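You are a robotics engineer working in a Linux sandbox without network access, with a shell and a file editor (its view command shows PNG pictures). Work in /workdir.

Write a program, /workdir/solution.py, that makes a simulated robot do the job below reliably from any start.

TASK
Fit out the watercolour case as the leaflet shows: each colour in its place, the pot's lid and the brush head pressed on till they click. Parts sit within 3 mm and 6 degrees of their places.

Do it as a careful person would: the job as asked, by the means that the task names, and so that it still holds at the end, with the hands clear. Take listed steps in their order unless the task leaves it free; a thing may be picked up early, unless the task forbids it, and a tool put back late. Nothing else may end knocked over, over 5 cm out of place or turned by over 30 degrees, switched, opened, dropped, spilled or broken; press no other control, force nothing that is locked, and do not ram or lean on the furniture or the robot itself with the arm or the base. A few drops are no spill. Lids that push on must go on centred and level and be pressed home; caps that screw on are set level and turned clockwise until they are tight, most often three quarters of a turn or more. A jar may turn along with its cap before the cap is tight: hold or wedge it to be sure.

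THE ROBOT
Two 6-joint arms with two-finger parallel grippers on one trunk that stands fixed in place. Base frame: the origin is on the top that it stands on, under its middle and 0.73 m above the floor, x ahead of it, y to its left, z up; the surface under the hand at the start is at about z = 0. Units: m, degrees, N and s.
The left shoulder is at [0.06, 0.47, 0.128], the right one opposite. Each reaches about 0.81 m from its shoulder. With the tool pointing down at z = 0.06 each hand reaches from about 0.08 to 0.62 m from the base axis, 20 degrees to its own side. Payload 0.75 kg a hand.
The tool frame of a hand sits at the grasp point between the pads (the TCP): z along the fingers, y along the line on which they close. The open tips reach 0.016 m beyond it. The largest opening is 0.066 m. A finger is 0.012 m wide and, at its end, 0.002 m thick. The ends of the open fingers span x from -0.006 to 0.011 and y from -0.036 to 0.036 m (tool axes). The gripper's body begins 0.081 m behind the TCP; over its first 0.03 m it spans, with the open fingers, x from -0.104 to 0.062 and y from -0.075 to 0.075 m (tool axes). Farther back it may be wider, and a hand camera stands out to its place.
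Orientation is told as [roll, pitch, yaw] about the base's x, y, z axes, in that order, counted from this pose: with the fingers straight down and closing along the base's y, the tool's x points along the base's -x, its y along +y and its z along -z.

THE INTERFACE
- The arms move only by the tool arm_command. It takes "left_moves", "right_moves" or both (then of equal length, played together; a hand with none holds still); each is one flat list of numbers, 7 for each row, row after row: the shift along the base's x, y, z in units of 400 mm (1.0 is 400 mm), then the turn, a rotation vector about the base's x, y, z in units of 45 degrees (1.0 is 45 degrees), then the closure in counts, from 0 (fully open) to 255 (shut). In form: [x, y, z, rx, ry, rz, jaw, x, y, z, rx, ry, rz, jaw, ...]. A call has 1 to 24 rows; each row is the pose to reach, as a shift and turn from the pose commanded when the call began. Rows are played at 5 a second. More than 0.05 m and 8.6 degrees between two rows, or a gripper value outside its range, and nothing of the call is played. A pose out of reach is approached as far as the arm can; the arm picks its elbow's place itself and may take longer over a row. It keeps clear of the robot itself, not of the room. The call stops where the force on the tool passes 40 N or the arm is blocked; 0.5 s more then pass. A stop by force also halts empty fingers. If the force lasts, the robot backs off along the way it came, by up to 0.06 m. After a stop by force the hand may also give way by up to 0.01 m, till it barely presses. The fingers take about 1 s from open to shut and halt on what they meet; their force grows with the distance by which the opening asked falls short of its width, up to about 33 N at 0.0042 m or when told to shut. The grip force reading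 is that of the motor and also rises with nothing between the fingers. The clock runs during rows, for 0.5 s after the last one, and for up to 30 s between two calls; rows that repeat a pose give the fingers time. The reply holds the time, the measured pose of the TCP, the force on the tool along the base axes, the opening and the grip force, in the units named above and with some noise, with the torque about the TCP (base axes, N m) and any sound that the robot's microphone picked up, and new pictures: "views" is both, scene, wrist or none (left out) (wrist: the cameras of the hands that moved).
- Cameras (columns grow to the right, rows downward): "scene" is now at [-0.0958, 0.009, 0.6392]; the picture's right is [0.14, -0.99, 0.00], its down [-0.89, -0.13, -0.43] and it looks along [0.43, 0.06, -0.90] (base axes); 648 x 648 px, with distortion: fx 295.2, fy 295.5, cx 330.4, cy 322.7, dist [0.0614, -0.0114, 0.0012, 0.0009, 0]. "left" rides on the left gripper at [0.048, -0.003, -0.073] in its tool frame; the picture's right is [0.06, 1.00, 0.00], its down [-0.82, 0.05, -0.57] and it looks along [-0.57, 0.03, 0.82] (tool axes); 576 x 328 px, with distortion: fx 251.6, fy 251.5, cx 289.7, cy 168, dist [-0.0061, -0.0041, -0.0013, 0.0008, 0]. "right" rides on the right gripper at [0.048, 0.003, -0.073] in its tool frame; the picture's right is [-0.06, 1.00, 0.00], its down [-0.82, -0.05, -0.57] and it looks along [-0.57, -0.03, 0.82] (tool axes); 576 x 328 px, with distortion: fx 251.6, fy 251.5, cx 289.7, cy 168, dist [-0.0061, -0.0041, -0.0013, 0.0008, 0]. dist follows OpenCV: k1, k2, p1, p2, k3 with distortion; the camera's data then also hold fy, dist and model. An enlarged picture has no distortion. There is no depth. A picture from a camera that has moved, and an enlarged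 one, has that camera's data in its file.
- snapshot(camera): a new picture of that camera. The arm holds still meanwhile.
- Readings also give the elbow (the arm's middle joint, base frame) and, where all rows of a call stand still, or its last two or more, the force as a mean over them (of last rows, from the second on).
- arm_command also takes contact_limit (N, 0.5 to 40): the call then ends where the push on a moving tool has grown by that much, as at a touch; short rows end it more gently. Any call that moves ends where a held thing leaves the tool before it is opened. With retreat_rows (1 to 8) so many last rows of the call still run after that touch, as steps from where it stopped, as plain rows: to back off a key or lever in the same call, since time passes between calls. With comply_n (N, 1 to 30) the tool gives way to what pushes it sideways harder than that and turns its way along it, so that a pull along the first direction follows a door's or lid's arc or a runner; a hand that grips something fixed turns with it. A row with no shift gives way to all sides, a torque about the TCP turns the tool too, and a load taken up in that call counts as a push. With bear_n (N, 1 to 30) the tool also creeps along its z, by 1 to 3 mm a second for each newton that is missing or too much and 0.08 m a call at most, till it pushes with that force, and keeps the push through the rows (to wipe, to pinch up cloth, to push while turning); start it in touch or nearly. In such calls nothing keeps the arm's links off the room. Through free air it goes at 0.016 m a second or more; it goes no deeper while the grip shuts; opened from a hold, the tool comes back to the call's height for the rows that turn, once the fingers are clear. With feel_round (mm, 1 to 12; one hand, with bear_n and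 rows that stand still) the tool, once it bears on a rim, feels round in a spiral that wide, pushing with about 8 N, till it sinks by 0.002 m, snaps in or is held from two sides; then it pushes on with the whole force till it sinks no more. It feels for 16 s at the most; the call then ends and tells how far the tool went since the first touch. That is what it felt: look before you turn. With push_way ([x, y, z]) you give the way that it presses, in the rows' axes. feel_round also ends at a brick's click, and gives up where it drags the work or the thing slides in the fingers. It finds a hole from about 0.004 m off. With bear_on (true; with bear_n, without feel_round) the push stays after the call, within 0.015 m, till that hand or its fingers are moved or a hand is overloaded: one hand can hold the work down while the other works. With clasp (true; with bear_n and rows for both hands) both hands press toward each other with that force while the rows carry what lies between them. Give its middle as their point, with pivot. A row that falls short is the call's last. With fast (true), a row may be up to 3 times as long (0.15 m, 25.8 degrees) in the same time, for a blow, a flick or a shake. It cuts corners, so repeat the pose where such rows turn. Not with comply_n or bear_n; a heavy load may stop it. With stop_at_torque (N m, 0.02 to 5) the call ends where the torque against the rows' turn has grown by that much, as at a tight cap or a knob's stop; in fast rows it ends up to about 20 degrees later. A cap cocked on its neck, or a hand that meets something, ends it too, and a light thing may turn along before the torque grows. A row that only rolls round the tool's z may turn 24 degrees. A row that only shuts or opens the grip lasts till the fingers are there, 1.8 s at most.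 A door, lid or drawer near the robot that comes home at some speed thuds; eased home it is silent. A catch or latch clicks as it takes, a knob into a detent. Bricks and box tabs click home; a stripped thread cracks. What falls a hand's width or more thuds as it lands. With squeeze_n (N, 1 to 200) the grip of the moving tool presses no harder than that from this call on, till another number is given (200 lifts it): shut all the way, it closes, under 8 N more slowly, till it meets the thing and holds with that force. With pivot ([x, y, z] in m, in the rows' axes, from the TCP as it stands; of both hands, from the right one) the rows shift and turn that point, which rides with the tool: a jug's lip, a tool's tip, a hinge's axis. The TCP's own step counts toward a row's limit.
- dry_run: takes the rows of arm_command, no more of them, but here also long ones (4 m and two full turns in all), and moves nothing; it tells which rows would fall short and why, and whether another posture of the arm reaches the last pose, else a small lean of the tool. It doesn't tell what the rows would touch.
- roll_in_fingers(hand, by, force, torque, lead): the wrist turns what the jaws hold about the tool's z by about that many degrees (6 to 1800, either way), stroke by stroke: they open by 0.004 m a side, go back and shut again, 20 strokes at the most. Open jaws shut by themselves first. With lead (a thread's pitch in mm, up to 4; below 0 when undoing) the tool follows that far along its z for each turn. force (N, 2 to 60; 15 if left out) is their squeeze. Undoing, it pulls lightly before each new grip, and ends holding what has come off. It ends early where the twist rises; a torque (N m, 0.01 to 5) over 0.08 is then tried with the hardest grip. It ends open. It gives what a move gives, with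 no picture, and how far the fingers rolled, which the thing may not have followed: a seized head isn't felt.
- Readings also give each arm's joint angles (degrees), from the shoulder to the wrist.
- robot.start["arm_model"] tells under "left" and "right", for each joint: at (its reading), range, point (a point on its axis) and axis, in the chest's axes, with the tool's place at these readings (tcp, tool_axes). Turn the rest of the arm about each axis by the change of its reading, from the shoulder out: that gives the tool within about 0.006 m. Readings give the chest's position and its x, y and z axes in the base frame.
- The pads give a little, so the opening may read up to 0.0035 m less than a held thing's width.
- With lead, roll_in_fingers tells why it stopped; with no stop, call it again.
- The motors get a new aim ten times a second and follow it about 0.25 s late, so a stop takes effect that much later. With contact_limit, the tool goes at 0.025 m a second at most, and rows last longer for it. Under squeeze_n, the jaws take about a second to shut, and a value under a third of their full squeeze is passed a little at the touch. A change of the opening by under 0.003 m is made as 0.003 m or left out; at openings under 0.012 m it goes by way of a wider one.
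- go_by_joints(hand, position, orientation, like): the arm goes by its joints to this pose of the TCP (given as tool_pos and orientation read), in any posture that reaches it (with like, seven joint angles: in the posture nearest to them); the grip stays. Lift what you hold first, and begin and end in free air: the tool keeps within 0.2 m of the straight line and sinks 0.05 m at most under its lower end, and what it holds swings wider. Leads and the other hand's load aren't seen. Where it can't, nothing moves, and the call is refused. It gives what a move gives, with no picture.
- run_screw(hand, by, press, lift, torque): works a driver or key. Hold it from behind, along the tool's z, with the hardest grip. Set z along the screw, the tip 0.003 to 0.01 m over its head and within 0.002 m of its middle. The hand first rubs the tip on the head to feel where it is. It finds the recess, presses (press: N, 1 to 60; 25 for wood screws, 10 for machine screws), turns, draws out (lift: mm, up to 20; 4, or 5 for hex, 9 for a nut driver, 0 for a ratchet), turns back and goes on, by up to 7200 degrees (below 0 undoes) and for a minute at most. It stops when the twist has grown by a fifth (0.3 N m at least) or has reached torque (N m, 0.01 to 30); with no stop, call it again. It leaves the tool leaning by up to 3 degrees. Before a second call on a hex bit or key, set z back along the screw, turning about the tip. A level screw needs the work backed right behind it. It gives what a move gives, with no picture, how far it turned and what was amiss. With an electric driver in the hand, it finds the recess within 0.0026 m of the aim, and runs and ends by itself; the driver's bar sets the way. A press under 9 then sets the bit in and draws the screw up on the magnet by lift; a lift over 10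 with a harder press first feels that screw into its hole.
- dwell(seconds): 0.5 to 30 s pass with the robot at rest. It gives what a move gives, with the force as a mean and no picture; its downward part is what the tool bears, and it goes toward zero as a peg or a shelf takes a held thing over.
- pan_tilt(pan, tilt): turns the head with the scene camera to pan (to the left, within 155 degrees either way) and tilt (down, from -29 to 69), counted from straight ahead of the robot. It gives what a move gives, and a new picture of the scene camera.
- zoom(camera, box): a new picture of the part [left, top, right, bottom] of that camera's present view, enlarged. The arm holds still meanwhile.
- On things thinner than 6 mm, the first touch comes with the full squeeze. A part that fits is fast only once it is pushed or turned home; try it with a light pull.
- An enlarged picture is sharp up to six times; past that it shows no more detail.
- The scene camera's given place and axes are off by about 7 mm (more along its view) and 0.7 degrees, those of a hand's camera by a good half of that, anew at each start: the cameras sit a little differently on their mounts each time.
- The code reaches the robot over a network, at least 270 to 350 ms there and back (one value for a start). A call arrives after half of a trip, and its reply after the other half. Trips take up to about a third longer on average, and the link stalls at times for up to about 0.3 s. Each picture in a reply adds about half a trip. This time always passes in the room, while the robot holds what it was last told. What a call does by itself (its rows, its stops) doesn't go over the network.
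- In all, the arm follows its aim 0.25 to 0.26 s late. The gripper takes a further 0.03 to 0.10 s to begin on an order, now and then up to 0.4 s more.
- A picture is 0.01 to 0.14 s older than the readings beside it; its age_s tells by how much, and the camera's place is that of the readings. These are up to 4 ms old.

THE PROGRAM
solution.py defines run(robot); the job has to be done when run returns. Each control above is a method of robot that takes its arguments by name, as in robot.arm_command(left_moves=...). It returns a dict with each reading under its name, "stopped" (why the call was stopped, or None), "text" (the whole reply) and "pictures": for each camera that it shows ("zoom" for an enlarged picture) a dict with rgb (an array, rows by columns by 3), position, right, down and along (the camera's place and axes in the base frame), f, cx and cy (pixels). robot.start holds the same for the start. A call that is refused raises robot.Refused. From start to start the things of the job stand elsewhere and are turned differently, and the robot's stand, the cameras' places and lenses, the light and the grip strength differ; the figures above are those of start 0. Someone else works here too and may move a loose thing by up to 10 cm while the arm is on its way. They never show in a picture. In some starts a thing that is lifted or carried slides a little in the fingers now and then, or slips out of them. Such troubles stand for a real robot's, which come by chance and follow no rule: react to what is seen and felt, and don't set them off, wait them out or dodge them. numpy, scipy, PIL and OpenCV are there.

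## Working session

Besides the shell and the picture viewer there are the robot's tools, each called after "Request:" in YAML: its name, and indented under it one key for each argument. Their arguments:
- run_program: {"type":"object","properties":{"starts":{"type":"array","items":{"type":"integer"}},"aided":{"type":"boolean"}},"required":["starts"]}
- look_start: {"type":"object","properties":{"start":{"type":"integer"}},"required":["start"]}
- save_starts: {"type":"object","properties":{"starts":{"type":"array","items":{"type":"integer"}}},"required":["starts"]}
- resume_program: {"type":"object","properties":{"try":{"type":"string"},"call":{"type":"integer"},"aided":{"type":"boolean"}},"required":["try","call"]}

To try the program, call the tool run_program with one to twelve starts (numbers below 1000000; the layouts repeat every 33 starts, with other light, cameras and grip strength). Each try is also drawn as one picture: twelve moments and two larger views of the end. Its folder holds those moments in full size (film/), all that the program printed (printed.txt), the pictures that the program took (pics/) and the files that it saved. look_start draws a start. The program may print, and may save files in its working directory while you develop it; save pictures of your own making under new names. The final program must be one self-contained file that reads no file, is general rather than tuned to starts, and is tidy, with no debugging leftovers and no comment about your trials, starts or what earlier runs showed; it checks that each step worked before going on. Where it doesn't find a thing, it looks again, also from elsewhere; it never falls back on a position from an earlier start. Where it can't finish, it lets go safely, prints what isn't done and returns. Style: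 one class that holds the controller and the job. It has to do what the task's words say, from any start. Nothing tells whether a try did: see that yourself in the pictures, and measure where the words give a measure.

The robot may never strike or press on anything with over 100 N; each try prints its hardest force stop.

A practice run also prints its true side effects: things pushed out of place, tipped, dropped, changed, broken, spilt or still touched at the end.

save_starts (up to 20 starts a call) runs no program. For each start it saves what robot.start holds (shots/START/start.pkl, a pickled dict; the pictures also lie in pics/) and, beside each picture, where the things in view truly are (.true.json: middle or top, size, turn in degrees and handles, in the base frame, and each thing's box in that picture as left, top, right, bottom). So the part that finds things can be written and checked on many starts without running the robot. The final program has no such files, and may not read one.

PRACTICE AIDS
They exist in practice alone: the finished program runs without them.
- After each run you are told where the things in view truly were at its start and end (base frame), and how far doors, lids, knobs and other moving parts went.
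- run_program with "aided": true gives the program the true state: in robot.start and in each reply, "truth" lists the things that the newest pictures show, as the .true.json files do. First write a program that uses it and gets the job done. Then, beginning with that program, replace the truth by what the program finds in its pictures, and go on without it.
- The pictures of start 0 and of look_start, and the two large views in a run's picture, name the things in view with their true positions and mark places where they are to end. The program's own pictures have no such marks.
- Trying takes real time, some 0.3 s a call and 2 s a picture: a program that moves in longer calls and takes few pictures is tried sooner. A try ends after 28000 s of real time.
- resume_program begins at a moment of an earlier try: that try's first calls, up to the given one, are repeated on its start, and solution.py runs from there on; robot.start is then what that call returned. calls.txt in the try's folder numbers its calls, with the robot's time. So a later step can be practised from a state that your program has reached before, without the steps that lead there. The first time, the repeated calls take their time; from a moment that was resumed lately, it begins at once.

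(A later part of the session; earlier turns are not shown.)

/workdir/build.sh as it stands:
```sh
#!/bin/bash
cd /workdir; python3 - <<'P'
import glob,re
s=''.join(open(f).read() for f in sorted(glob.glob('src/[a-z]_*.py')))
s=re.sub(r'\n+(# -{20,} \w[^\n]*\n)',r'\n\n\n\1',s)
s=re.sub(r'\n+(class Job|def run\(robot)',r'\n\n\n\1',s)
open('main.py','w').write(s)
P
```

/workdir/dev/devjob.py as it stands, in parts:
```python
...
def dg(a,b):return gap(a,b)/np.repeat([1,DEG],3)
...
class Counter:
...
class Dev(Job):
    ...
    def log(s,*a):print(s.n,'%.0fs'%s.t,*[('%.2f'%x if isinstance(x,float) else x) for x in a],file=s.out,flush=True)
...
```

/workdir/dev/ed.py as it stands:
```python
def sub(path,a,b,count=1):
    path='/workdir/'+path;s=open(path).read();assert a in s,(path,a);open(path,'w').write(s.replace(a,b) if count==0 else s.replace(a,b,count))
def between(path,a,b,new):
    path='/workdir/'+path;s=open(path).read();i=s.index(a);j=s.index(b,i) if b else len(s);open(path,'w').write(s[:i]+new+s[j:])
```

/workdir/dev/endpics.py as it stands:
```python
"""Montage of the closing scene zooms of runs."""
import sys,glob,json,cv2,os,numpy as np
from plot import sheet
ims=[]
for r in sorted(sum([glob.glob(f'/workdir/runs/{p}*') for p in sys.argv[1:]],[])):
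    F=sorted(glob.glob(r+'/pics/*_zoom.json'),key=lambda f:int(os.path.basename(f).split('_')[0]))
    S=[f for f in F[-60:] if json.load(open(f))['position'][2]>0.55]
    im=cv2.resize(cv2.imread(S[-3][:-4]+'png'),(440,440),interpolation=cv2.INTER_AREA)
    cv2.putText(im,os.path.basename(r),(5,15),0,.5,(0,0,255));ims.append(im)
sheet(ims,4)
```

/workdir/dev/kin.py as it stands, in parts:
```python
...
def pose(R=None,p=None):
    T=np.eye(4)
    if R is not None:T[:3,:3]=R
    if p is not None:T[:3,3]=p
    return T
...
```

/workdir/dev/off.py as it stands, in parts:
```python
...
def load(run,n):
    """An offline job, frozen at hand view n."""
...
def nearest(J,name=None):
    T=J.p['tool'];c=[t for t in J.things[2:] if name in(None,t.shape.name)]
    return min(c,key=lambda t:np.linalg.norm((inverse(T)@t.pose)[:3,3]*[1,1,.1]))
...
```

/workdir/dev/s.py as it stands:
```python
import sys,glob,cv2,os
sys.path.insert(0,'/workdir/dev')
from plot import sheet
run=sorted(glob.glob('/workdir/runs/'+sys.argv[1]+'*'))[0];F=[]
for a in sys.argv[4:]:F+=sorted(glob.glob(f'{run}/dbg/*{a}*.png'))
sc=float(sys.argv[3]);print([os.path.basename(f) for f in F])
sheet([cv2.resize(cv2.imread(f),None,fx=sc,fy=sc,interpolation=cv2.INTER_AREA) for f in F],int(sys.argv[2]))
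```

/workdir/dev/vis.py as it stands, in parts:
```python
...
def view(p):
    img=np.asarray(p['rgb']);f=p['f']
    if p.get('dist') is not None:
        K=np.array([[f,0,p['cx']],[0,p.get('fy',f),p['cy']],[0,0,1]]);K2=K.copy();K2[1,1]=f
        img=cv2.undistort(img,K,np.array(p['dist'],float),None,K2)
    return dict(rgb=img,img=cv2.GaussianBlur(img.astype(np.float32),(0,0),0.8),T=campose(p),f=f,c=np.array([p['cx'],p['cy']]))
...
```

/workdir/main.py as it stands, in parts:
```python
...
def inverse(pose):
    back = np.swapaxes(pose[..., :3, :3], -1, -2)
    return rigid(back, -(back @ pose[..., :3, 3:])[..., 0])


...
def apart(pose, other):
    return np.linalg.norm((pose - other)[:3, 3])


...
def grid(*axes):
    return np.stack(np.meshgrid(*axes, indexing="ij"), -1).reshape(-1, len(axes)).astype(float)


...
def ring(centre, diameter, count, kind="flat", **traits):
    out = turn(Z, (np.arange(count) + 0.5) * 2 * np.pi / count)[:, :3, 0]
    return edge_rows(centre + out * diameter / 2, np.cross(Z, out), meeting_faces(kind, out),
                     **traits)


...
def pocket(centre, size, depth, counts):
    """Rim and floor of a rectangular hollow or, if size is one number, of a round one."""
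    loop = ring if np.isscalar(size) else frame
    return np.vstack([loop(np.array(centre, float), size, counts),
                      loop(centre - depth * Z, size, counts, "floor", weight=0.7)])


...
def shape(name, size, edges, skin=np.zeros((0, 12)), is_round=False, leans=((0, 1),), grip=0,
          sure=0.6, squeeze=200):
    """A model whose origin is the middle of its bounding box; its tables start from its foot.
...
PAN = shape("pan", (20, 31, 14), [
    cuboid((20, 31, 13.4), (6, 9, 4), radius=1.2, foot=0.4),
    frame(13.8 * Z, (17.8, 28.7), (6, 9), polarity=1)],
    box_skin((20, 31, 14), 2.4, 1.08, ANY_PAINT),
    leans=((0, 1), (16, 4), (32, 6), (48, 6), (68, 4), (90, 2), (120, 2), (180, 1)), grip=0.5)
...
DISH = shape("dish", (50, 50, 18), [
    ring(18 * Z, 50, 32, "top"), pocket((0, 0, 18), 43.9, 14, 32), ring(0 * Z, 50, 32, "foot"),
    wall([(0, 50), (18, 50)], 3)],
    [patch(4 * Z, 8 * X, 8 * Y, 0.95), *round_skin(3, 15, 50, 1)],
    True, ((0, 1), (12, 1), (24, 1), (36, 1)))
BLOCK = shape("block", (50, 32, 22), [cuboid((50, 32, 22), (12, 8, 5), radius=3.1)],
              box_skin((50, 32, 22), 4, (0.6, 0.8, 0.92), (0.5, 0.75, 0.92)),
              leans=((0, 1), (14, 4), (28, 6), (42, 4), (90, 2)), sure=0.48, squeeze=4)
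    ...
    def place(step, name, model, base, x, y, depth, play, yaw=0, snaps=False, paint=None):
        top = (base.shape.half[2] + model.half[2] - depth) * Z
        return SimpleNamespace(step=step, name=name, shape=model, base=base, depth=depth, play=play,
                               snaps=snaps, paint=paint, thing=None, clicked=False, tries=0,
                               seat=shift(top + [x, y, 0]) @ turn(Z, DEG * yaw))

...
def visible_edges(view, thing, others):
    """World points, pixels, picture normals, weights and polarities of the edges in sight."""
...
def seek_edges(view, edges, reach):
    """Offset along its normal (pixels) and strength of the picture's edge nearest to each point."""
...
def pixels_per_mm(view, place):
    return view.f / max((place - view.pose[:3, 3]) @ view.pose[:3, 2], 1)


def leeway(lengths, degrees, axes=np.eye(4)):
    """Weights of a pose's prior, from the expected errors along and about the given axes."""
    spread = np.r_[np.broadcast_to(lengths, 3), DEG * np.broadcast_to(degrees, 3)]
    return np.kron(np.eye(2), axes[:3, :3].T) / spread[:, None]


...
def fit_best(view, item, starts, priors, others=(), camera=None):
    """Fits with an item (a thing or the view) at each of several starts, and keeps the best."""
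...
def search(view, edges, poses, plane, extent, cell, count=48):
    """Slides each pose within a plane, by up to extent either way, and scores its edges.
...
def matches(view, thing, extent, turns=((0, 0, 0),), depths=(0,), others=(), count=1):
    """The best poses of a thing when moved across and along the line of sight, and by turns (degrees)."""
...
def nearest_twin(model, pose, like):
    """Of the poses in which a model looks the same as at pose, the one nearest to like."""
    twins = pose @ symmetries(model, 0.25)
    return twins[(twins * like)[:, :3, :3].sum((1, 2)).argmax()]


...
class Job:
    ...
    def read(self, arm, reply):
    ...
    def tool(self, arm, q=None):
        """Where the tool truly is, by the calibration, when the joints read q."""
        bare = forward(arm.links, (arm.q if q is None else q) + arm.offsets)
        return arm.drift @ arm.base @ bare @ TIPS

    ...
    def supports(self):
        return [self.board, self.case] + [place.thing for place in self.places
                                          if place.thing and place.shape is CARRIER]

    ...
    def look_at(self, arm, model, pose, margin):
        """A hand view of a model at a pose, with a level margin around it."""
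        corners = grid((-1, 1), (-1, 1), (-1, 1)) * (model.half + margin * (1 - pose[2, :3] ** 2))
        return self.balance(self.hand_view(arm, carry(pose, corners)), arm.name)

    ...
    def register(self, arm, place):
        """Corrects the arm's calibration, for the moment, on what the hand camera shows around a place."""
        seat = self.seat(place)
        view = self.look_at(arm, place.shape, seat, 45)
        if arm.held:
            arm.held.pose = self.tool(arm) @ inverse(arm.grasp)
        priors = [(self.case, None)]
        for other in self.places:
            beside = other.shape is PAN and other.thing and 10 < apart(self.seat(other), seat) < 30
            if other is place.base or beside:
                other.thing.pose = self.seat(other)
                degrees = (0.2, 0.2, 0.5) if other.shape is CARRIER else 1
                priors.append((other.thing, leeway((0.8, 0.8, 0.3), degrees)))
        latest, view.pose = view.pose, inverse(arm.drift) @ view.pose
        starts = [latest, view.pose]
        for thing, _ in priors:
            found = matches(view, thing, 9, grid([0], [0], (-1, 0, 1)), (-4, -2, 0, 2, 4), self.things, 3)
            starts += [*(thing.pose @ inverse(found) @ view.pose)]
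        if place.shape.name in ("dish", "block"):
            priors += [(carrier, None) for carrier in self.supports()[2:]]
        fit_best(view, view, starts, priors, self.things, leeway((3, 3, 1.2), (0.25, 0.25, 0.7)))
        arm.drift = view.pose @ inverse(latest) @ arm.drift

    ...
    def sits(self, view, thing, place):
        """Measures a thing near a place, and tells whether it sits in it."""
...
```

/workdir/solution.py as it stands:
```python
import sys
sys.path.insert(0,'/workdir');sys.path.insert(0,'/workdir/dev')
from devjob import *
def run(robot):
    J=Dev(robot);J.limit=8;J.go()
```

```bash
cd /workdir; for r in runs/043_start*; do echo == $r; grep -hE "TROUBLE|SHORT|STOPPED|EXC|END|CHECK.*False|REVIEW.*False|NOT HOME|HEARD" $r/log.txt | cut -c1-150; done; cd dev; python3 endpics.py 043
```

```text
== runs/043_start100
146 1160s HEARD snap
162 1277s HEARD snap
176 1293s REVIEW dish False 0.80 [-0.5 -0.2  2.8  1.9 -2.5  0.1]
177 1293s REVIEW block False 0.66 [-0.9  0.3  3.1 -2.4  6.3 -0.3]
182 1313s CHECK dish False 0.82 [ 1.  -0.1  3.   1.5 -2.1 -0.1]
187 1331s CHECK dish False 0.84 [ 0.1 -0.3  2.5  0.9 -2.2  0.1]
207 1379s REVIEW dish False 0.78 [-1.3 -0.1  2.9  1.2  0.3 -0.1]
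208 1379s REVIEW block False 0.66 [-0.9  0.4  3.1 -2.5  6.3 -0.3]
215 1412s END real 1254 cpu 101 []
== runs/043_start101
35 396s STOPPED stopped in row 10 (right hand): the held thing left the tool; the commanded pose is now the measured one
35 396s TROUBLE stopped in row 10 (right hand): the held thing left the tool; the commanded pose is now the measured one
71 825s   NOT HOME [-0.9  0.6  0.2  5.8  0.5 -0.3]
152 1424s   NOT HOME [ 0.4 -0.7  3.4 -0.4 -0.5 -0. ]
179 1610s HEARD snap
195 1752s HEARD snap
213 1769s END real 1554 cpu 202 []
== runs/043_start102
40 386s TROUBLE the pan is not where it was
75 666s CHECK orange pan False 0.75 [-0.   1.8  3.   2.7  0.   0.3] orange brown 1.87
150 1226s HEARD snap
166 1360s HEARD snap
181 1376s REVIEW block False 0.72 [-2.8  0.2  3.1  2.3  5.9  1.4]
186 1401s END real 1216 cpu 125 []
== runs/043_start13
148 1416s TROUBLE the fingers closed to 0 mm on the pot
163 1572s HEARD snap
179 1680s HEARD snap
193 1696s REVIEW dish False 0.79 [-1.1  0.2  2.5  1.1 -0.4  0.1]
194 1696s REVIEW block False 0.73 [-0.9  0.6  3.2  2.6  6.3  0.8]
199 1716s CHECK dish False 0.85 [ 2.5  0.5  1.  -0.1  0.2 -0. ]
216 1742s REVIEW dish False 0.78 [-1.5  0.1  2.9  1.3  0.4 -0.1]
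217 1742s REVIEW block False 0.73 [-0.9  0.6  3.2  2.6  6.3  0.8]
224 1766s CHECK block False 0.78 [ 2.4 -4.7 -0.7 -0.2 -0.1 -0.7]
227 1782s CHECK block False 0.62 [-0.5 -2.7 -2.1  1.  -0.8 -0.6]
233 1822s CHECK block False 0.82 [-0.8 -3.5  0.4  0.3  0.3 -0.1]
236 1827s CHECK block False 0.76 [-1.8 -4.  -1.1 -0.4  0.3 -0. ]
254 1866s REVIEW dish False 0.78 [-1.5  0.1  2.9  1.3  0.4 -0.1]
255 1866s REVIEW block False 0.65 [-2.5 -0.   3.   2.4  6.1  1.3]
262 1899s END real 1771 cpu 196 []
== runs/043_start19
150 1285s HEARD snap
169 1437s HEARD snap
184 1452s REVIEW block False 0.73 [-1.2  0.7  3.3  2.6  5.9  1.1]
189 1478s END real 1327 cpu 101 []
== runs/043_start84
132 1209s CHECK dish False 0.77 [ 0.2 -0.   2.5  0.9  0.8  0.1]
156 1363s HEARD snap
172 1475s HEARD snap
186 1491s REVIEW dish False 0.79 [-1.1 -1.2  2.8 -0.8 -0.6  0. ]
192 1521s END real 1334 cpu 142 []
== runs/043_start85
68 622s TROUBLE the pan is not where it was
143 1409s STOPPED stopped in row 8 (left hand): the held thing left the tool; the commanded pose is now the measured one
143 1409s TROUBLE stopped in row 8 (left hand): the held thing left the tool; the commanded pose is now the measured one
173 1671s HEARD snap
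190 1801s HEARD snap
204 1816s REVIEW dish False 0.80 [-1.4 -1.1  3.2 -0.8 -0.1 -0.1]
205 1816s REVIEW block False 0.80 [-1.3 -0.4  2.7  2.6 -5.6  1. ]
212 1850s END real 1845 cpu 176 []
== runs/043_start99
39 472s STOPPED stopped in row 7 (right hand): the held thing left the tool; the commanded pose is now the measured one
39 472s TROUBLE stopped in row 7 (right hand): the held thing left the tool; the commanded pose is now the measured one
43 561s TROUBLE the fingers closed to 0 mm on the carrier
117 1204s TROUBLE the pan is not where it was
182 1923s HEARD snap
200 2089s HEARD snap
218 2104s END real 1917 cpu 325 []
```

View /tmp/a.png

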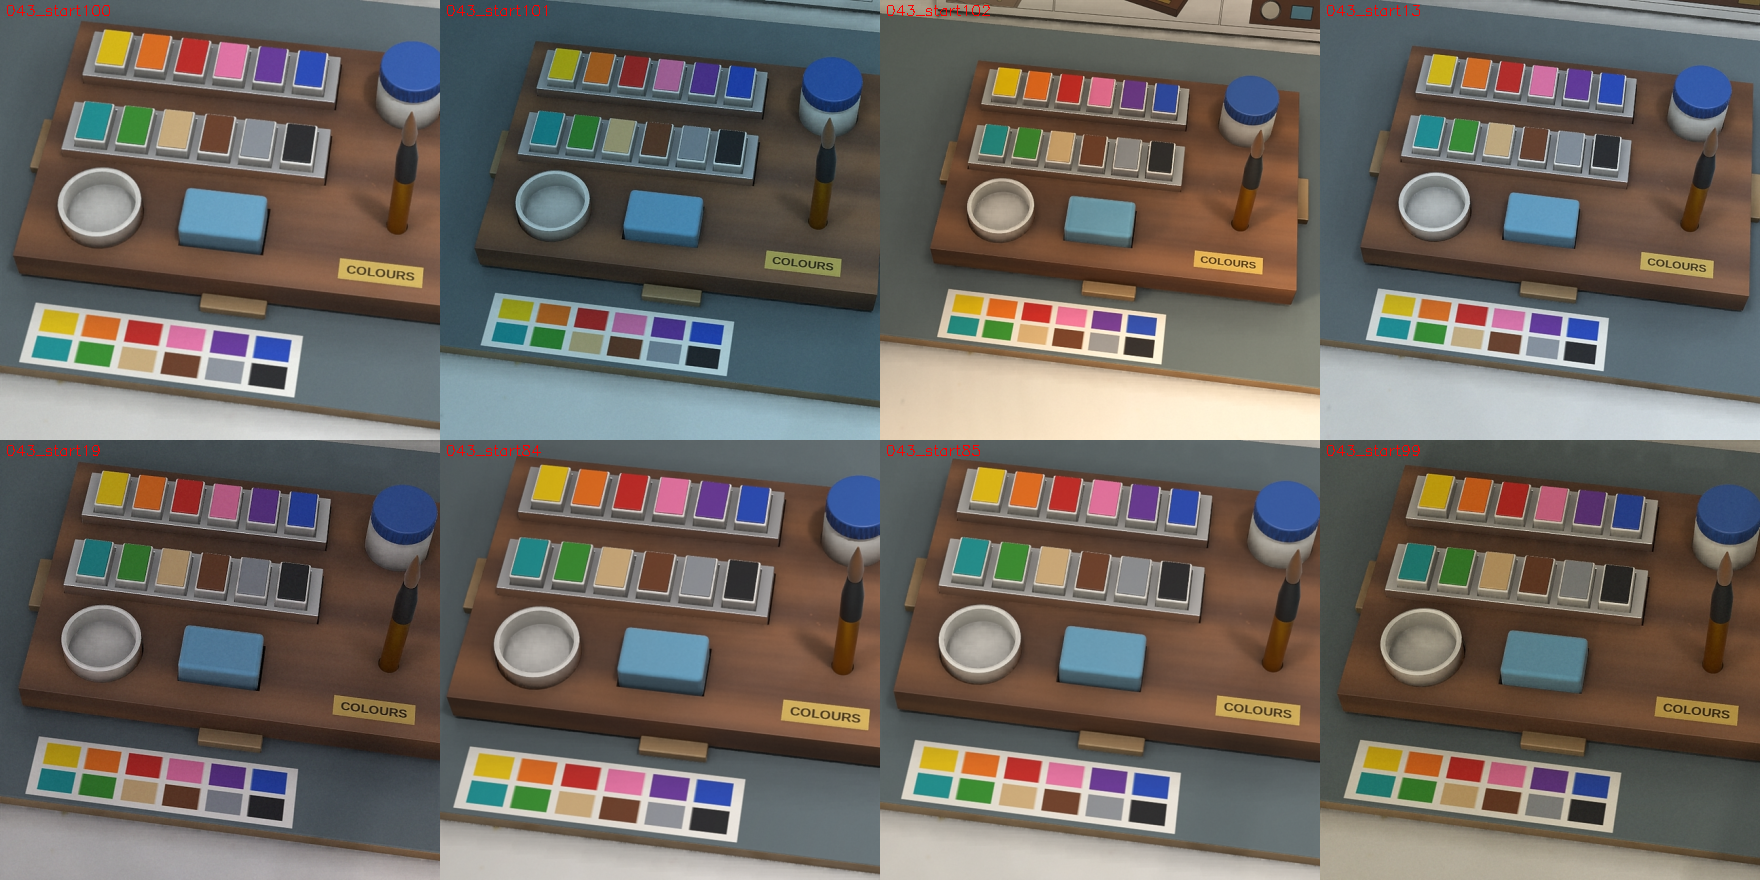

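```bash
cd /workdir; awk '$1>=193 && $1<=262' runs/043_start13/log.txt | grep -vE "REVIEW.*True|state" | cut -c1-150; cd dev; python3 s.py 043_start13 4 0.75 '19[89]*' '22[3467]*' '23[2356]*' '26[12]*' 2>&1 | tail -2
```

```text
193 1696s REVIEW dish False 0.79 [-1.1  0.2  2.5  1.1 -0.4  0.1]
194 1696s REVIEW block False 0.73 [-0.9  0.6  3.2  2.6  6.3  0.8]
198 1716s   reg 0.35 0.35 [ 0.15 -0.24 -0.93  0.03 -0.05 -0.43]
199 1716s CHECK dish False 0.85 [ 2.5  0.5  1.  -0.1  0.2 -0. ]
200 1723s   reg 0.49 0.49 [-0.48 -0.87 -0.46  0.04 -0.02 -0.1 ]
201 1723s CHECK block True 0.70 [ 0.7  0.5 -0.  -0.  -0.1  0.1]
201 1730s == plan dish left final 1.76 lean [0. 0.] [299. 116.  41.] [296. 115.  40.]
202 1736s refind 0.89 [-2.5 -2.5  0.9 -0.2 -0.3  0. ]
203 1736s   reg 0.38 0.38 [ 0.29  2.06 -0.67  0.06  0.02 -0.21]
204 1736s CHECK dish True 0.79 [-0.  -0.1  2.1 -1.3  1.1 -0.1]
216 1742s REVIEW dish False 0.78 [-1.5  0.1  2.9  1.3  0.4 -0.1]
217 1742s REVIEW block False 0.73 [-0.9  0.6  3.2  2.6  6.3  0.8]
221 1760s   reg 0.32 0.32 [-0.43 -2.29 -3.77  0.04  0.   -0.34]
222 1760s CHECK dish True 0.81 [ 0.6 -0.3 -1.8  0.4 -0.2  0. ]
223 1766s   reg 0.33 0.33 [-0.61 -6.1  -2.14 -0.01 -0.02 -0.85]
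224 1766s CHECK block False 0.78 [ 2.4 -4.7 -0.7 -0.2 -0.1 -0.7]
224 1775s == plan block left final 2.24 lean [0. 0.] [298.  34.  41.] [296.  39.  41.]
225 1782s refind 0.80 [-0.3  3.   2.2  1.7 -0.2  0.7]
226 1782s   reg 0.34 0.34 [-2.82 -0.25 -5.28  0.04 -0.05 -0.17]
227 1782s CHECK block False 0.62 [-0.5 -2.7 -2.1  1.  -0.8 -0.6]
227 1798s took 26.80 32.00
228 1800s   grasp 0.55 [-0.65 -1.95  3.12 -1.9  -1.23  0.11]
229 1800s   reg 0.29 0.29 [-3.11  2.53 -5.5  -0.01  0.01 -0.27]
230 1803s   grasp 0.60 [ 0.11 -0.19 -0.65  0.14  0.28 -0.02]
231 1803s   reg 0.34 0.34 [-1.65  1.71 -1.18  0.16 -0.07 -0.37]
231 1815s   plunge True 7 h 3.5 [-0.3 -0.6  0.   0.1  0. ] -> [-1.4  0.7  0.6] f [-2.  3.  1.]
232 1822s   reg 0.33 0.33 [-1.54 -1.82 -0.64  0.   -0.06 -0.16]
233 1822s CHECK block False 0.82 [-0.8 -3.5  0.4  0.3  0.3 -0.1]
233 1822s == plan block left final 2.11 lean [0. 0.] [295.  35.  42.] [296.  39.  41.]
234 1827s refind 0.87 [ 1.4  2.1  0.7 -0.1 -0.   0.2]
235 1827s   reg 0.34 0.34 [-2.86 -0.64 -5.43  0.03 -0.04 -0.2 ]
236 1827s CHECK block False 0.76 [-1.8 -4.  -1.1 -0.4  0.3 -0. ]
236 1839s took 26.60 32.00
237 1841s   grasp 0.54 [-1.8  -2.41  3.73  1.9  -2.67 -0.22]
238 1841s   reg 0.32 0.32 [-3.13  2.15 -5.22 -0.01 -0.   -0.26]
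239 1844s   grasp 0.58 [ 0.1  -0.12 -0.51 -0.16 -0.16 -0.01]
240 1844s   reg 0.34 0.34 [-1.46  1.6  -1.31  0.09  0.01 -0.31]
240 1849s   plunge True 2 h 2.7 [-0.   0.1 -0.  -0.2 -0.1] -> [-1.2  0.4  1.8] f [-2.  3.  1.]
240 1850s   lower -0.50 [-1.14  0.37  1.8  -0.  ] -> [-0.71 -0.44  1.22 -0.21 -0.07 -0.09] f [ 4. -9.  1.]
240 1853s   lower -4.50 [-0.71 -0.44  1.22 -0.09] -> [-0.48 -1.07 -1.58 -0.3  -0.08 -0.18] f [-4.  4.  5.]
241 1860s   reg 0.37 0.37 [-1.24  1.72 -1.29  0.16  0.04 -0.34]
242 1860s CHECK block True 0.81 [-0.7 -0.2 -0.2  0.2  0.3 -0.3]
254 1866s REVIEW dish False 0.78 [-1.5  0.1  2.9  1.3  0.4 -0.1]
255 1866s REVIEW block False 0.65 [-2.5 -0.   3.   2.4  6.1  1.3]
259 1886s   reg 0.37 0.37 [-1.01 -1.36 -0.94  0.05  0.08 -0.21]
260 1886s CHECK dish True 0.85 [ 0.3  0.4  1.  -0.2  0.1 -0. ]
261 1892s   reg 0.51 0.51 [-0.46 -0.74 -0.34 -0.   -0.03 -0.08]
262 1892s CHECK block True 0.65 [-0.7  0.3  0.2  0.1 -0.1  0. ]
262 1899s END real 1771 cpu 196 []
['198_register.png', '199_check.png', '223_register.png', '224_check.png', '226_register.png', '227_check.png', '232_register.png', '233_check.png', '235_register.png', '236_check.png', '261_register.png', '262_check.png']
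```

View /tmp/a.png

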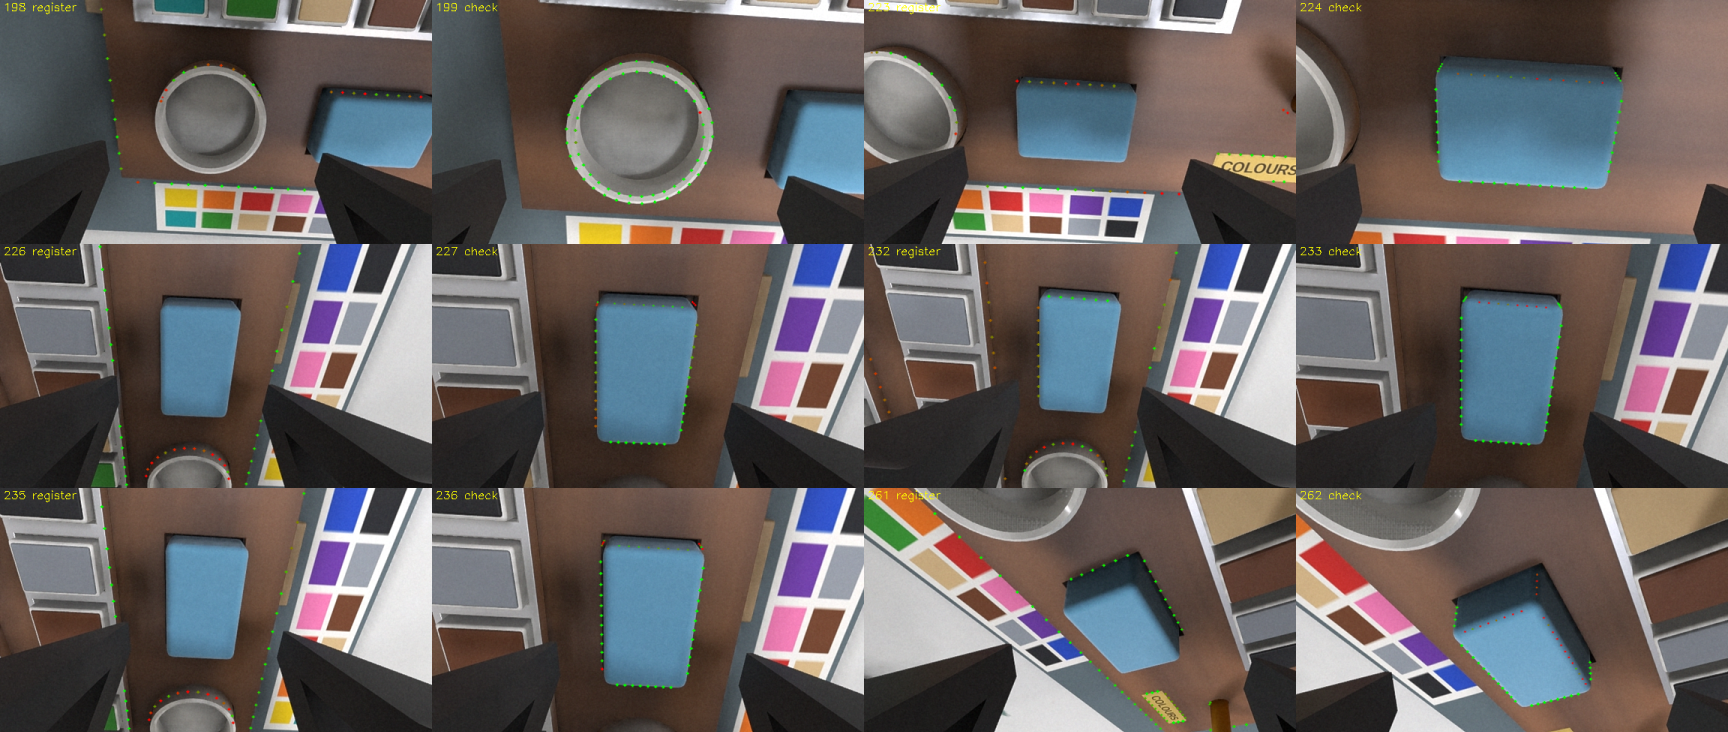

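```bash
cd /workdir/dev; cat > t25.py <<'E'
from off import *
import re,main
def reg(s,arm,place,mode):
    seat=s.seat(place);view=s.look_at(arm,place.shape,seat,45)
    priors=[(s.case,None)]
    for other in s.places:
        beside=mode and other.thing and other is not place and other.shape is not CARRIER and 10<apart(s.seat(other),seat)<mode
        if beside:
            other.thing.pose=s.seat(other);priors.append((other.thing,leeway((.8,.8,.3),1)))
    latest,view.pose=view.pose,inverse(arm.drift)@view.pose
    starts=[latest,view.pose]
    for thing,_ in priors[:3]:
        found=matches(view,thing,9,grid([0],[0],(-1,0,1)),(-4,-2,0,2,4),s.things,3)
        starts+=[*(thing.pose@inverse(found)@view.pose)]
    priors+=[(c,None) for c in s.supports()[2:]]
    fit_best(view,view,starts,priors,s.things,leeway((3,3,1.2),(.25,.25,.7)))
    arm.drift=view.pose@inverse(latest)@arm.drift
    return len(priors)
res={}
for r in sorted(sum([glob.glob(f'/workdir/runs/{p}_start*') for p in sys.argv[1:]],[])):
    run=os.path.basename(r)
    for l in open(r+'/log.txt'):
        m=re.match(r'(\d+) \d+s CHECK (dish|block) (\w+)',l)
        if not m:continue
        n=int(m[1]);line=f'{run[-7:]} {n} {m[2]:5} {m[3]:5}'
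        for mode in(0,80):
            J=load(run,n-1);pl=next(p for p in J.places if p.name==m[2]);t0=time.time();k=reg(J,J.arm,pl,mode);dt=time.time()-t0
            K=load(run,n);pl=next(p for p in K.places if p.name==m[2]);K.view.pose=J.arm.drift@inverse(K.p['drift'])@K.view.pose
            t=nearest(K,m[2]);got={};fb=main.fit_best
            def spy(v,item,*a,**k):fb(v,item,*a,**k);got['pose']=item.pose
            main.fit_best=spy;ok=K.sits(K.look_at(),t,pl);main.fit_best=fb
            off=dg(nearest_twin(t.shape,got['pose'],K.seat(pl)),K.seat(pl));res.setdefault((mode,m[2]),[]).append(np.r_[off,ok])
            line+=f' | {int(ok)} {off[:5].round(1)} {k} {dt:.1f}s'
        if 'False' in l or '| 0' in line:print(line,flush=True)
for k,v in res.items():v=np.array(v);print(k,len(v),'ok',v[:,6].sum(),'mean',v[:,:5].mean(0).round(2),'sd',v[:,:5].std(0).round(2))
E
timeout 570 python3 t25.py 043 039 036
```

```text
start39 144 dish  False | 0 [ 3.9 -2.3  1.1 -0.1 -2. ] 3 0.2s | 0 [ 3.9 -2.5  0.9 -0.  -2. ] 6 0.7s
start40 138 dish  True  | 1 [-0.5 -0.3  2.3 -1.2  0.5] 3 0.2s | 0 [-0.4 -0.3  2.4 -1.1  0.5] 6 0.8s
start41 135 dish  False | 0 [ 0.3  0.2  2.6 -1.4 -1.2] 3 0.2s | 0 [ 0.4  0.2  2.7 -1.4 -1.2] 6 0.8s
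start41 138 dish  False | 0 [ 0.4  0.2  2.4 -1.7 -1.4] 3 0.2s | 0 [ 0.5  0.1  2.7 -1.6 -1.4] 6 0.8s
start12 139 dish  True  | 1 [ 0.1 -0.   1.5  0.5  0. ] 3 0.2s | 0 [-0.1 -0.5  2.5 -0.9  1.4] 6 0.8s
start13 221 block True  | 1 [-0.8 -2.  -2.   0.2 -0.1] 3 0.2s | 0 [ 3.1 -2.6  2.6 -0.4 -0.1] 8 0.9s
tart100 125 dish  True  | 1 [ 0.6  0.1  2.3  1.9 -2.2] 3 0.2s | 0 [ 0.7 -0.   2.5  1.9 -2.1] 6 0.8s
tart100 182 dish  False | 0 [ 1.  -0.1  3.   1.5 -2.1] 3 0.2s | 0 [ 1.   0.   3.   1.5 -2.1] 7 0.8s
tart100 187 dish  False | 0 [ 0.1 -0.3  2.5  0.9 -2.2] 3 0.2s | 0 [ 0.2 -0.3  2.7  1.  -2.1] 7 0.9s
start13 199 dish  False | 0 [ 2.5  0.5  1.  -0.1  0.2] 3 0.2s | 1 [ 1.   0.4  2.3  0.  -1.7] 7 0.8s
start13 224 block False | 0 [ 2.4 -4.7 -0.7 -0.2 -0.1] 3 0.2s | 1 [ 1.5 -0.6  2.2 -0.3 -0.1] 8 0.9s
start13 227 block False | 0 [-0.5 -2.7 -2.1  1.  -0.8] 3 0.2s | 1 [ 0.9 -0.6  1.1  1.2 -0.2] 8 0.9s
start13 233 block False | 0 [-0.8 -3.5  0.4  0.3  0.3] 3 0.2s | 1 [-0.7 -0.1  0.6  0.4  0.3] 8 0.8s
start13 236 block False | 0 [-1.8 -4.  -1.1 -0.4  0.3] 3 0.2s | 1 [-0.5 -0.8  1.1  0.2  0.3] 8 0.9s
start84 132 dish  False | 0 [ 0.2 -0.   2.5  0.9  0.8] 3 0.2s | 1 [ 0.3 -0.3  2.3 -0.1  0.1] 6 0.8s
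start84 135 dish  True  | 1 [ 0.2 -0.   2.1  1.5  1. ] 3 0.2s | 0 [ 0.3 -0.1  2.4  1.4  1. ] 6 0.8s
(0, 'dish') 47 ok 40.0 mean [ 0.48 -0.05  1.54  0.09 -0.04] sd [0.7  0.56 0.73 0.74 0.8 ]
(80, 'dish') 47 ok 38.0 mean [ 0.48 -0.11  1.72  0.1  -0.05] sd [0.63 0.54 0.57 0.73 0.85]
(0, 'block') 44 ok 40.0 mean [ 0.2  -0.31  0.26  0.07  0.  ] sd [0.85 1.31 0.71 0.43 0.28]
(80, 'block') 44 ok 43.0 mean [ 0.38 -0.08  0.66  0.05  0.04] sd [0.84 0.78 0.55 0.47 0.26]
```

```bash
cd /workdir/dev; cat > t26.py <<'E'
from off import *
import re,main
R=[]
for r in sorted(sum([glob.glob(f'/workdir/runs/{p}_start*') for p in sys.argv[1:]],[])):
    run=os.path.basename(r)
    for l in open(r+'/log.txt'):
        m=re.match(r'(\d+) \d+s CHECK (dish) (\w+)',l)
        if not m:continue
        K=load(run,int(m[1]));pl=next(p for p in K.places if p.name==m[2]);t=nearest(K,'dish');v=K.look_at();t.pose=K.seat(pl)
        fit(v,[(t,leeway((2,2,.01),(.5,.5,1)))],K.things,reaches=(5,4,3,2,2))
        e=visible_edges(v,t,K.things);o,s=seek_edges(v,e,3);k=pixels_per_mm(v,t.pose[:3,3]);rows=np.flatnonzero(e.rows)
        R.append([np.median(o[g])/k if g.sum()>3 else np.nan for g in [(rows>=a)&(rows<a+32)&(s>3) for a in (0,32,64,96)]]+[((rows>=a)&(rows<a+32)).sum() for a in (0,32,64,96)])
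R=np.array(R);print(np.nanmean(R,0),np.nanstd(R,0))
E
timeout 570 python3 t26.py 043 039 036 2>&1 | tail -3; grep -hE "^[0-9]+ [0-9]+s CHECK" ../runs/04[3]*/log.txt ../runs/039*/log.txt ../runs/036*/log.txt | python3 -c "
import sys,re,numpy as np
d={}
for l in sys.stdin:
    m=re.search(r'CHECK (.*) (True|False) (\S+) \[(.*?)\]',l);d.setdefault(m[1].split()[-1],[]).append([m[2]=='True',float(m[3]),*map(float,m[4].split())])
for k,v in d.items():v=np.array(v);g=v[v[:,0]>0];print(k,len(v),len(g),g[:,1:].mean(0).round(2),g[:,1:].std(0).round(2))
"
```

```text
numpy/lib/_nanfunctions_impl.py:2015: RuntimeWarning: Degrees of freedom <= 0 for slice.
  var = nanvar(a, axis=axis, dtype=dtype, out=out, ddof=ddof,
[ 0.23  0.09   nan   nan 32.   32.    0.    0.  ] [0.12 0.07  nan  nan 0.   0.   0.   0.  ]
carrier 54 48 [ 0.75 -0.05 -0.08  0.46 -0.02  0.01 -0.07] [0.03 0.31 0.5  0.24 0.18 0.23 0.13]
pan 194 193 [ 0.79 -0.08  0.35 -0.16  0.02  0.02 -0.04] [0.05 0.28 0.38 0.38 0.5  0.36 0.24]
dish 47 40 [ 0.81  0.36 -0.01  1.44  0.1   0.15 -0.  ] [0.04 0.39 0.48 0.68 0.64 0.54 0.06]
block 44 40 [0.78 0.24 0.03 0.38 0.06 0.   0.  ] [0.07 0.72 0.75 0.57 0.41 0.26 0.21]
pot 23 23 [ 0.84 -0.33 -0.43  0.13 -0.18  0.21 -0.01] [0.03 0.48 0.34 0.26 0.15 0.24 0.07]
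lid 23 23 [ 0.74 -0.21 -0.11 -0.1   0.16  0.15  0.  ] [0.04 0.4  0.29 0.45 0.27 0.21 0.03]
handle 24 24 [ 0.75  0.18  0.16 -0.03  0.65  0.08  0.  ] [0.03 0.35 0.61 0.56 0.6  0.29 0.06]
head 24 24 [ 0.76  0.12 -0.84  1.47 -1.16  0.68 -0.  ] [0.03 0.55 0.62 0.87 0.52 0.53 0.07]
yellow 8 8 [ 0.77  0.01  0.29 -0.38 -0.06 -0.44  0.04] [0.05 0.26 0.47 0.35 0.5  0.56 0.28]
red 10 8 [ 0.77 -0.12  0.3  -0.43  0.06 -0.01  0.02] [0.04 0.21 0.46 0.32 0.46 0.39 0.21]
pink 8 8 [ 0.78 -0.24  0.35 -0.18  0.06  0.26  0.05] [0.06 0.22 0.35 0.51 0.3  0.38 0.16]
purple 8 8 [ 0.79 -0.29  0.62 -0.38  0.22  0.13 -0.05] [0.04 0.15 0.37 0.33 0.51 0.22 0.17]
blue 8 8 [ 0.8  -0.13  0.44 -0.4   0.09  0.11  0.  ] [0.04 0.32 0.38 0.25 0.55 0.16 0.28]
teal 8 8 [ 0.78  0.02  0.18 -0.44 -0.02 -0.26  0.12] [0.05 0.35 0.44 0.53 0.41 0.49 0.19]
green 8 8 [ 0.78  0.1   0.16 -0.35  0.2  -0.05 -0.21] [0.04 0.19 0.38 0.23 0.44 0.22 0.28]
beige 8 8 [ 0.77 -0.02  0.35  0.04 -0.31  0.09 -0.12] [0.05 0.15 0.35 0.27 0.38 0.27 0.23]
brown 8 8 [ 0.82  0.06  0.08 -0.22 -0.15 -0.01 -0.08] [0.04 0.25 0.35 0.15 0.47 0.32 0.28]
grey 8 8 [ 0.75  0.05  0.68 -0.01 -0.25  0.21 -0.15] [0.04 0.3  0.39 0.2  0.4  0.14 0.19]
black 8 8 [ 0.8  -0.11  0.31 -0.49 -0.04  0.09 -0.06] [0.04 0.27 0.28 0.28 0.62 0.22 0.17]
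orange 9 8 [ 0.74 -0.26  0.52 -0.31  0.05  0.06 -0.14] [0.1  0.13 0.3  0.24 0.5  0.23 0.4 ]
```

```bash
cd /workdir; cp main.py dev/main_043.py; PYTHONPATH=dev python3 - <<'E'
from ed import *
sub('src/i_handle.py','''        priors = [(self.case, None)]
        for other in self.places:
            beside = other.shape is PAN and other.thing and 10 < apart(self.seat(other), seat) < 30
''','''        priors, few_marks = [(self.case, None)], place.shape is DISH or place.shape is BLOCK
        for other in self.places:
            distance = apart(self.seat(other), seat) if other.shape is PAN and other.thing else 0
            beside = 10 < distance < (80 if few_marks else 30)
''')
sub('src/i_handle.py','''        for thing, _ in priors:
            found''','''        for thing, _ in priors[:4]:
            found''')
sub('src/i_handle.py','''        if place.shape.name in ("dish", "block"):
''','''        if few_marks:
''')
sub('src/b_shapes.py','''ring(18 * Z, 50, 32, "top"), pocket((0, 0, 18), 43.9, 14, 32)''','''ring(18 * Z, 50.3, 32, "top"), pocket((0, 0, 18), 44.1, 14, 32)''')
E
./build.sh; cd dev; cat > t25.py <<'E'
from off import *
import re,main,main_043
res={};held=[]
for r in sorted(sum([glob.glob(f'/workdir/runs/{p}_start*') for p in sys.argv[1:]],[])):
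    run=os.path.basename(r);L=open(r+'/log.txt').readlines()
    for i,l in enumerate(L):
        m=re.match(r'(\d+) \d+s   plunge (\w+)',l)
        if m:
            n=int(m[1]);J=load(run,n)
            if J.p['held'] in('dish','block'):
                old=np.array(re.search(r'reg \S+ \S+ \[(.*?)\]',L[i-1])[1].split(),float)
                pl=next(p for p in J.places if p.name==J.p['held']);J.register(J.arm,pl);T=J.tool(J.arm);new=dg(T,inverse(J.arm.drift)@T);held.append(new-old)
                if np.abs(new-old)[:3].max()>.7:print(run[-7:],n,pl.name,m[2],old[:3],new[:3])
        m=re.match(r'(\d+) \d+s CHECK (dish|block) (\w+)',l)
        if not m:continue
        n=int(m[1]);line=f'{run[-7:]} {n} {m[2]:5} {m[3]:5}'
        J=load(run,n-1);pl=next(p for p in J.places if p.name==m[2]);J.register(J.arm,pl)
        K=load(run,n);pl=next(p for p in K.places if p.name==m[2]);K.view.pose=J.arm.drift@inverse(K.p['drift'])@K.view.pose
        t=nearest(K,m[2]);got={};fb=main.fit_best
        def spy(v,item,*a,**k):fb(v,item,*a,**k);got['pose']=item.pose
        main.fit_best=spy;ok=K.sits(K.look_at(),t,pl);main.fit_best=fb
        off=dg(nearest_twin(t.shape,got['pose'],K.seat(pl)),K.seat(pl));res.setdefault(m[2],[]).append(np.r_[off,ok])
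        line+=f' | {int(ok)} {off[:5].round(1)}'
        if 'False' in l or '| 0' in line:print(line,flush=True)
for k,v in res.items():v=np.array(v);print(k,len(v),'ok',v[:,6].sum(),'mean',v[:,:5].mean(0).round(2),'sd',v[:,:5].std(0).round(2))
print(len(held),np.mean(held,0),np.std(held,0))
E
timeout 570 python3 t25.py 043 039 036
```

```text
start39 144 dish  False | 0 [ 4.  -1.9  1.6 -0.4 -2.3]
start41 135 dish  False | 1 [ 0.5  0.1  2.2 -1.3 -1. ]
start41 138 dish  False | 1 [ 0.6  0.   2.2 -1.5 -1.3]
start13 221 block True  | 0 [-0.7 -2.4 -1.2  0.1 -0.1]
tart100 182 dish  False | 0 [ 1.  -0.   2.7  1.1 -3. ]
tart100 187 dish  False | 1 [ 0.3 -0.2  2.2  0.8 -1.9]
start13 199 dish  False | 1 [ 0.3  0.4  1.  -0.  -0.1]
start13 224 block False | 1 [ 1.2  0.6  1.3 -0.2 -0.2]
start13 227 block False | 1 [ 0.8 -0.4  0.9  1.3 -0.3]
start13 233 block False | 1 [-0.6 -0.1  0.9  0.3  0.4]
start13 236 block False | 1 [-0.8 -0.3  0.7  0.2  0.2]
start84 132 dish  False | 0 [ 0.2 -0.1  2.5  1.1  1.1]
dish 47 ok 44.0 mean [ 0.49 -0.12  1.12  0.16 -0.1 ] sd [0.59 0.49 0.52 0.5  0.84]
block 44 ok 43.0 mean [ 0.27 -0.07  0.57  0.09  0.01] sd [0.73 0.77 0.49 0.46 0.27]
57 [ 0.07 -0.01  0.19  0.02  0.06 -0.04] [0.09 0.11 0.14 0.06 0.09 0.11]
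```

```bash
cd /workdir; awk 'length>110{print FILENAME": "FNR": "length}' main.py; grep -nE "start ?[0-9]|trial|debug|TODO|run [0-9]|open\(|pickle|truth" main.py; python3 - <<'E'
import ast,re,collections
src=open('/workdir/main.py').read();t=ast.parse(src)
words=collections.Counter(re.findall(r'[A-Za-z_]\w*',src))
for n in ast.walk(t):
    if isinstance(n,(ast.FunctionDef,ast.ClassDef)) and words[n.name]<2:print('unused def',n.name)
    if isinstance(n,ast.FunctionDef):
        st=[x.id for x in ast.walk(n) if isinstance(x,ast.Name) and isinstance(x.ctx,ast.Store)]+[a.arg for a in n.args.args]
        ld={x.id for x in ast.walk(n) if isinstance(x,ast.Name) and isinstance(x.ctx,ast.Load)}
        u=[s for s in set(st) if s not in ld and not s.startswith('_') and s!='self']
        if u:print(n.name,'unused',u)
for n in t.body:
    if isinstance(n,ast.Assign):
        for x in ast.walk(n.targets[0]):
            if isinstance(x,ast.Name) and words[x.id]<2:print('unused const',x.id)
print([n.name for n in t.body if isinstance(n,ast.ClassDef)],len(src.split('\n')))
E
grep -n "^ *#" main.py | head -30; tail -8 main.py; cp main.py solution.py; cp main.py dev/sol_044.py
```

```text
unused def __init__
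['Job'] 1908
19:# ---------------------------------------------------------------- rigid motions
99:# ---------------------------------------------------------------- arm kinematics
153:# ---------------------------------------------------------------- edge models
154:# A row of an edge table: point, direction, the normals of the two faces that meet there, radius
155:# of rounding, side and slope (for the outline of a round wall), weight, and polarity (1 where
156:# the inside of a loop is known to be darker).
381:# ---------------------------------------------------------------- pictures
673:# ---------------------------------------------------------------- the gripper
674:# The tool frame used here lies between the fingertips: z along the fingers, y across them.
803:    # ------------------------------------------------------------ moving
967:    # ------------------------------------------------------------ looking
1045:    # ------------------------------------------------------------ finding parts
1273:    # ------------------------------------------------------------ planning
1401:    # ------------------------------------------------------------ calibrating
1465:    # ------------------------------------------------------------ handling
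1744:    # ------------------------------------------------------------ the job
        except self.troubles as trouble:
            print("Giving up:", trouble)
        self.withdraw()
        print("Not done:", ", ".join(place.name for place in self.places if not place.thing) or "anything")


def run(robot):
    Job(robot).run()
```

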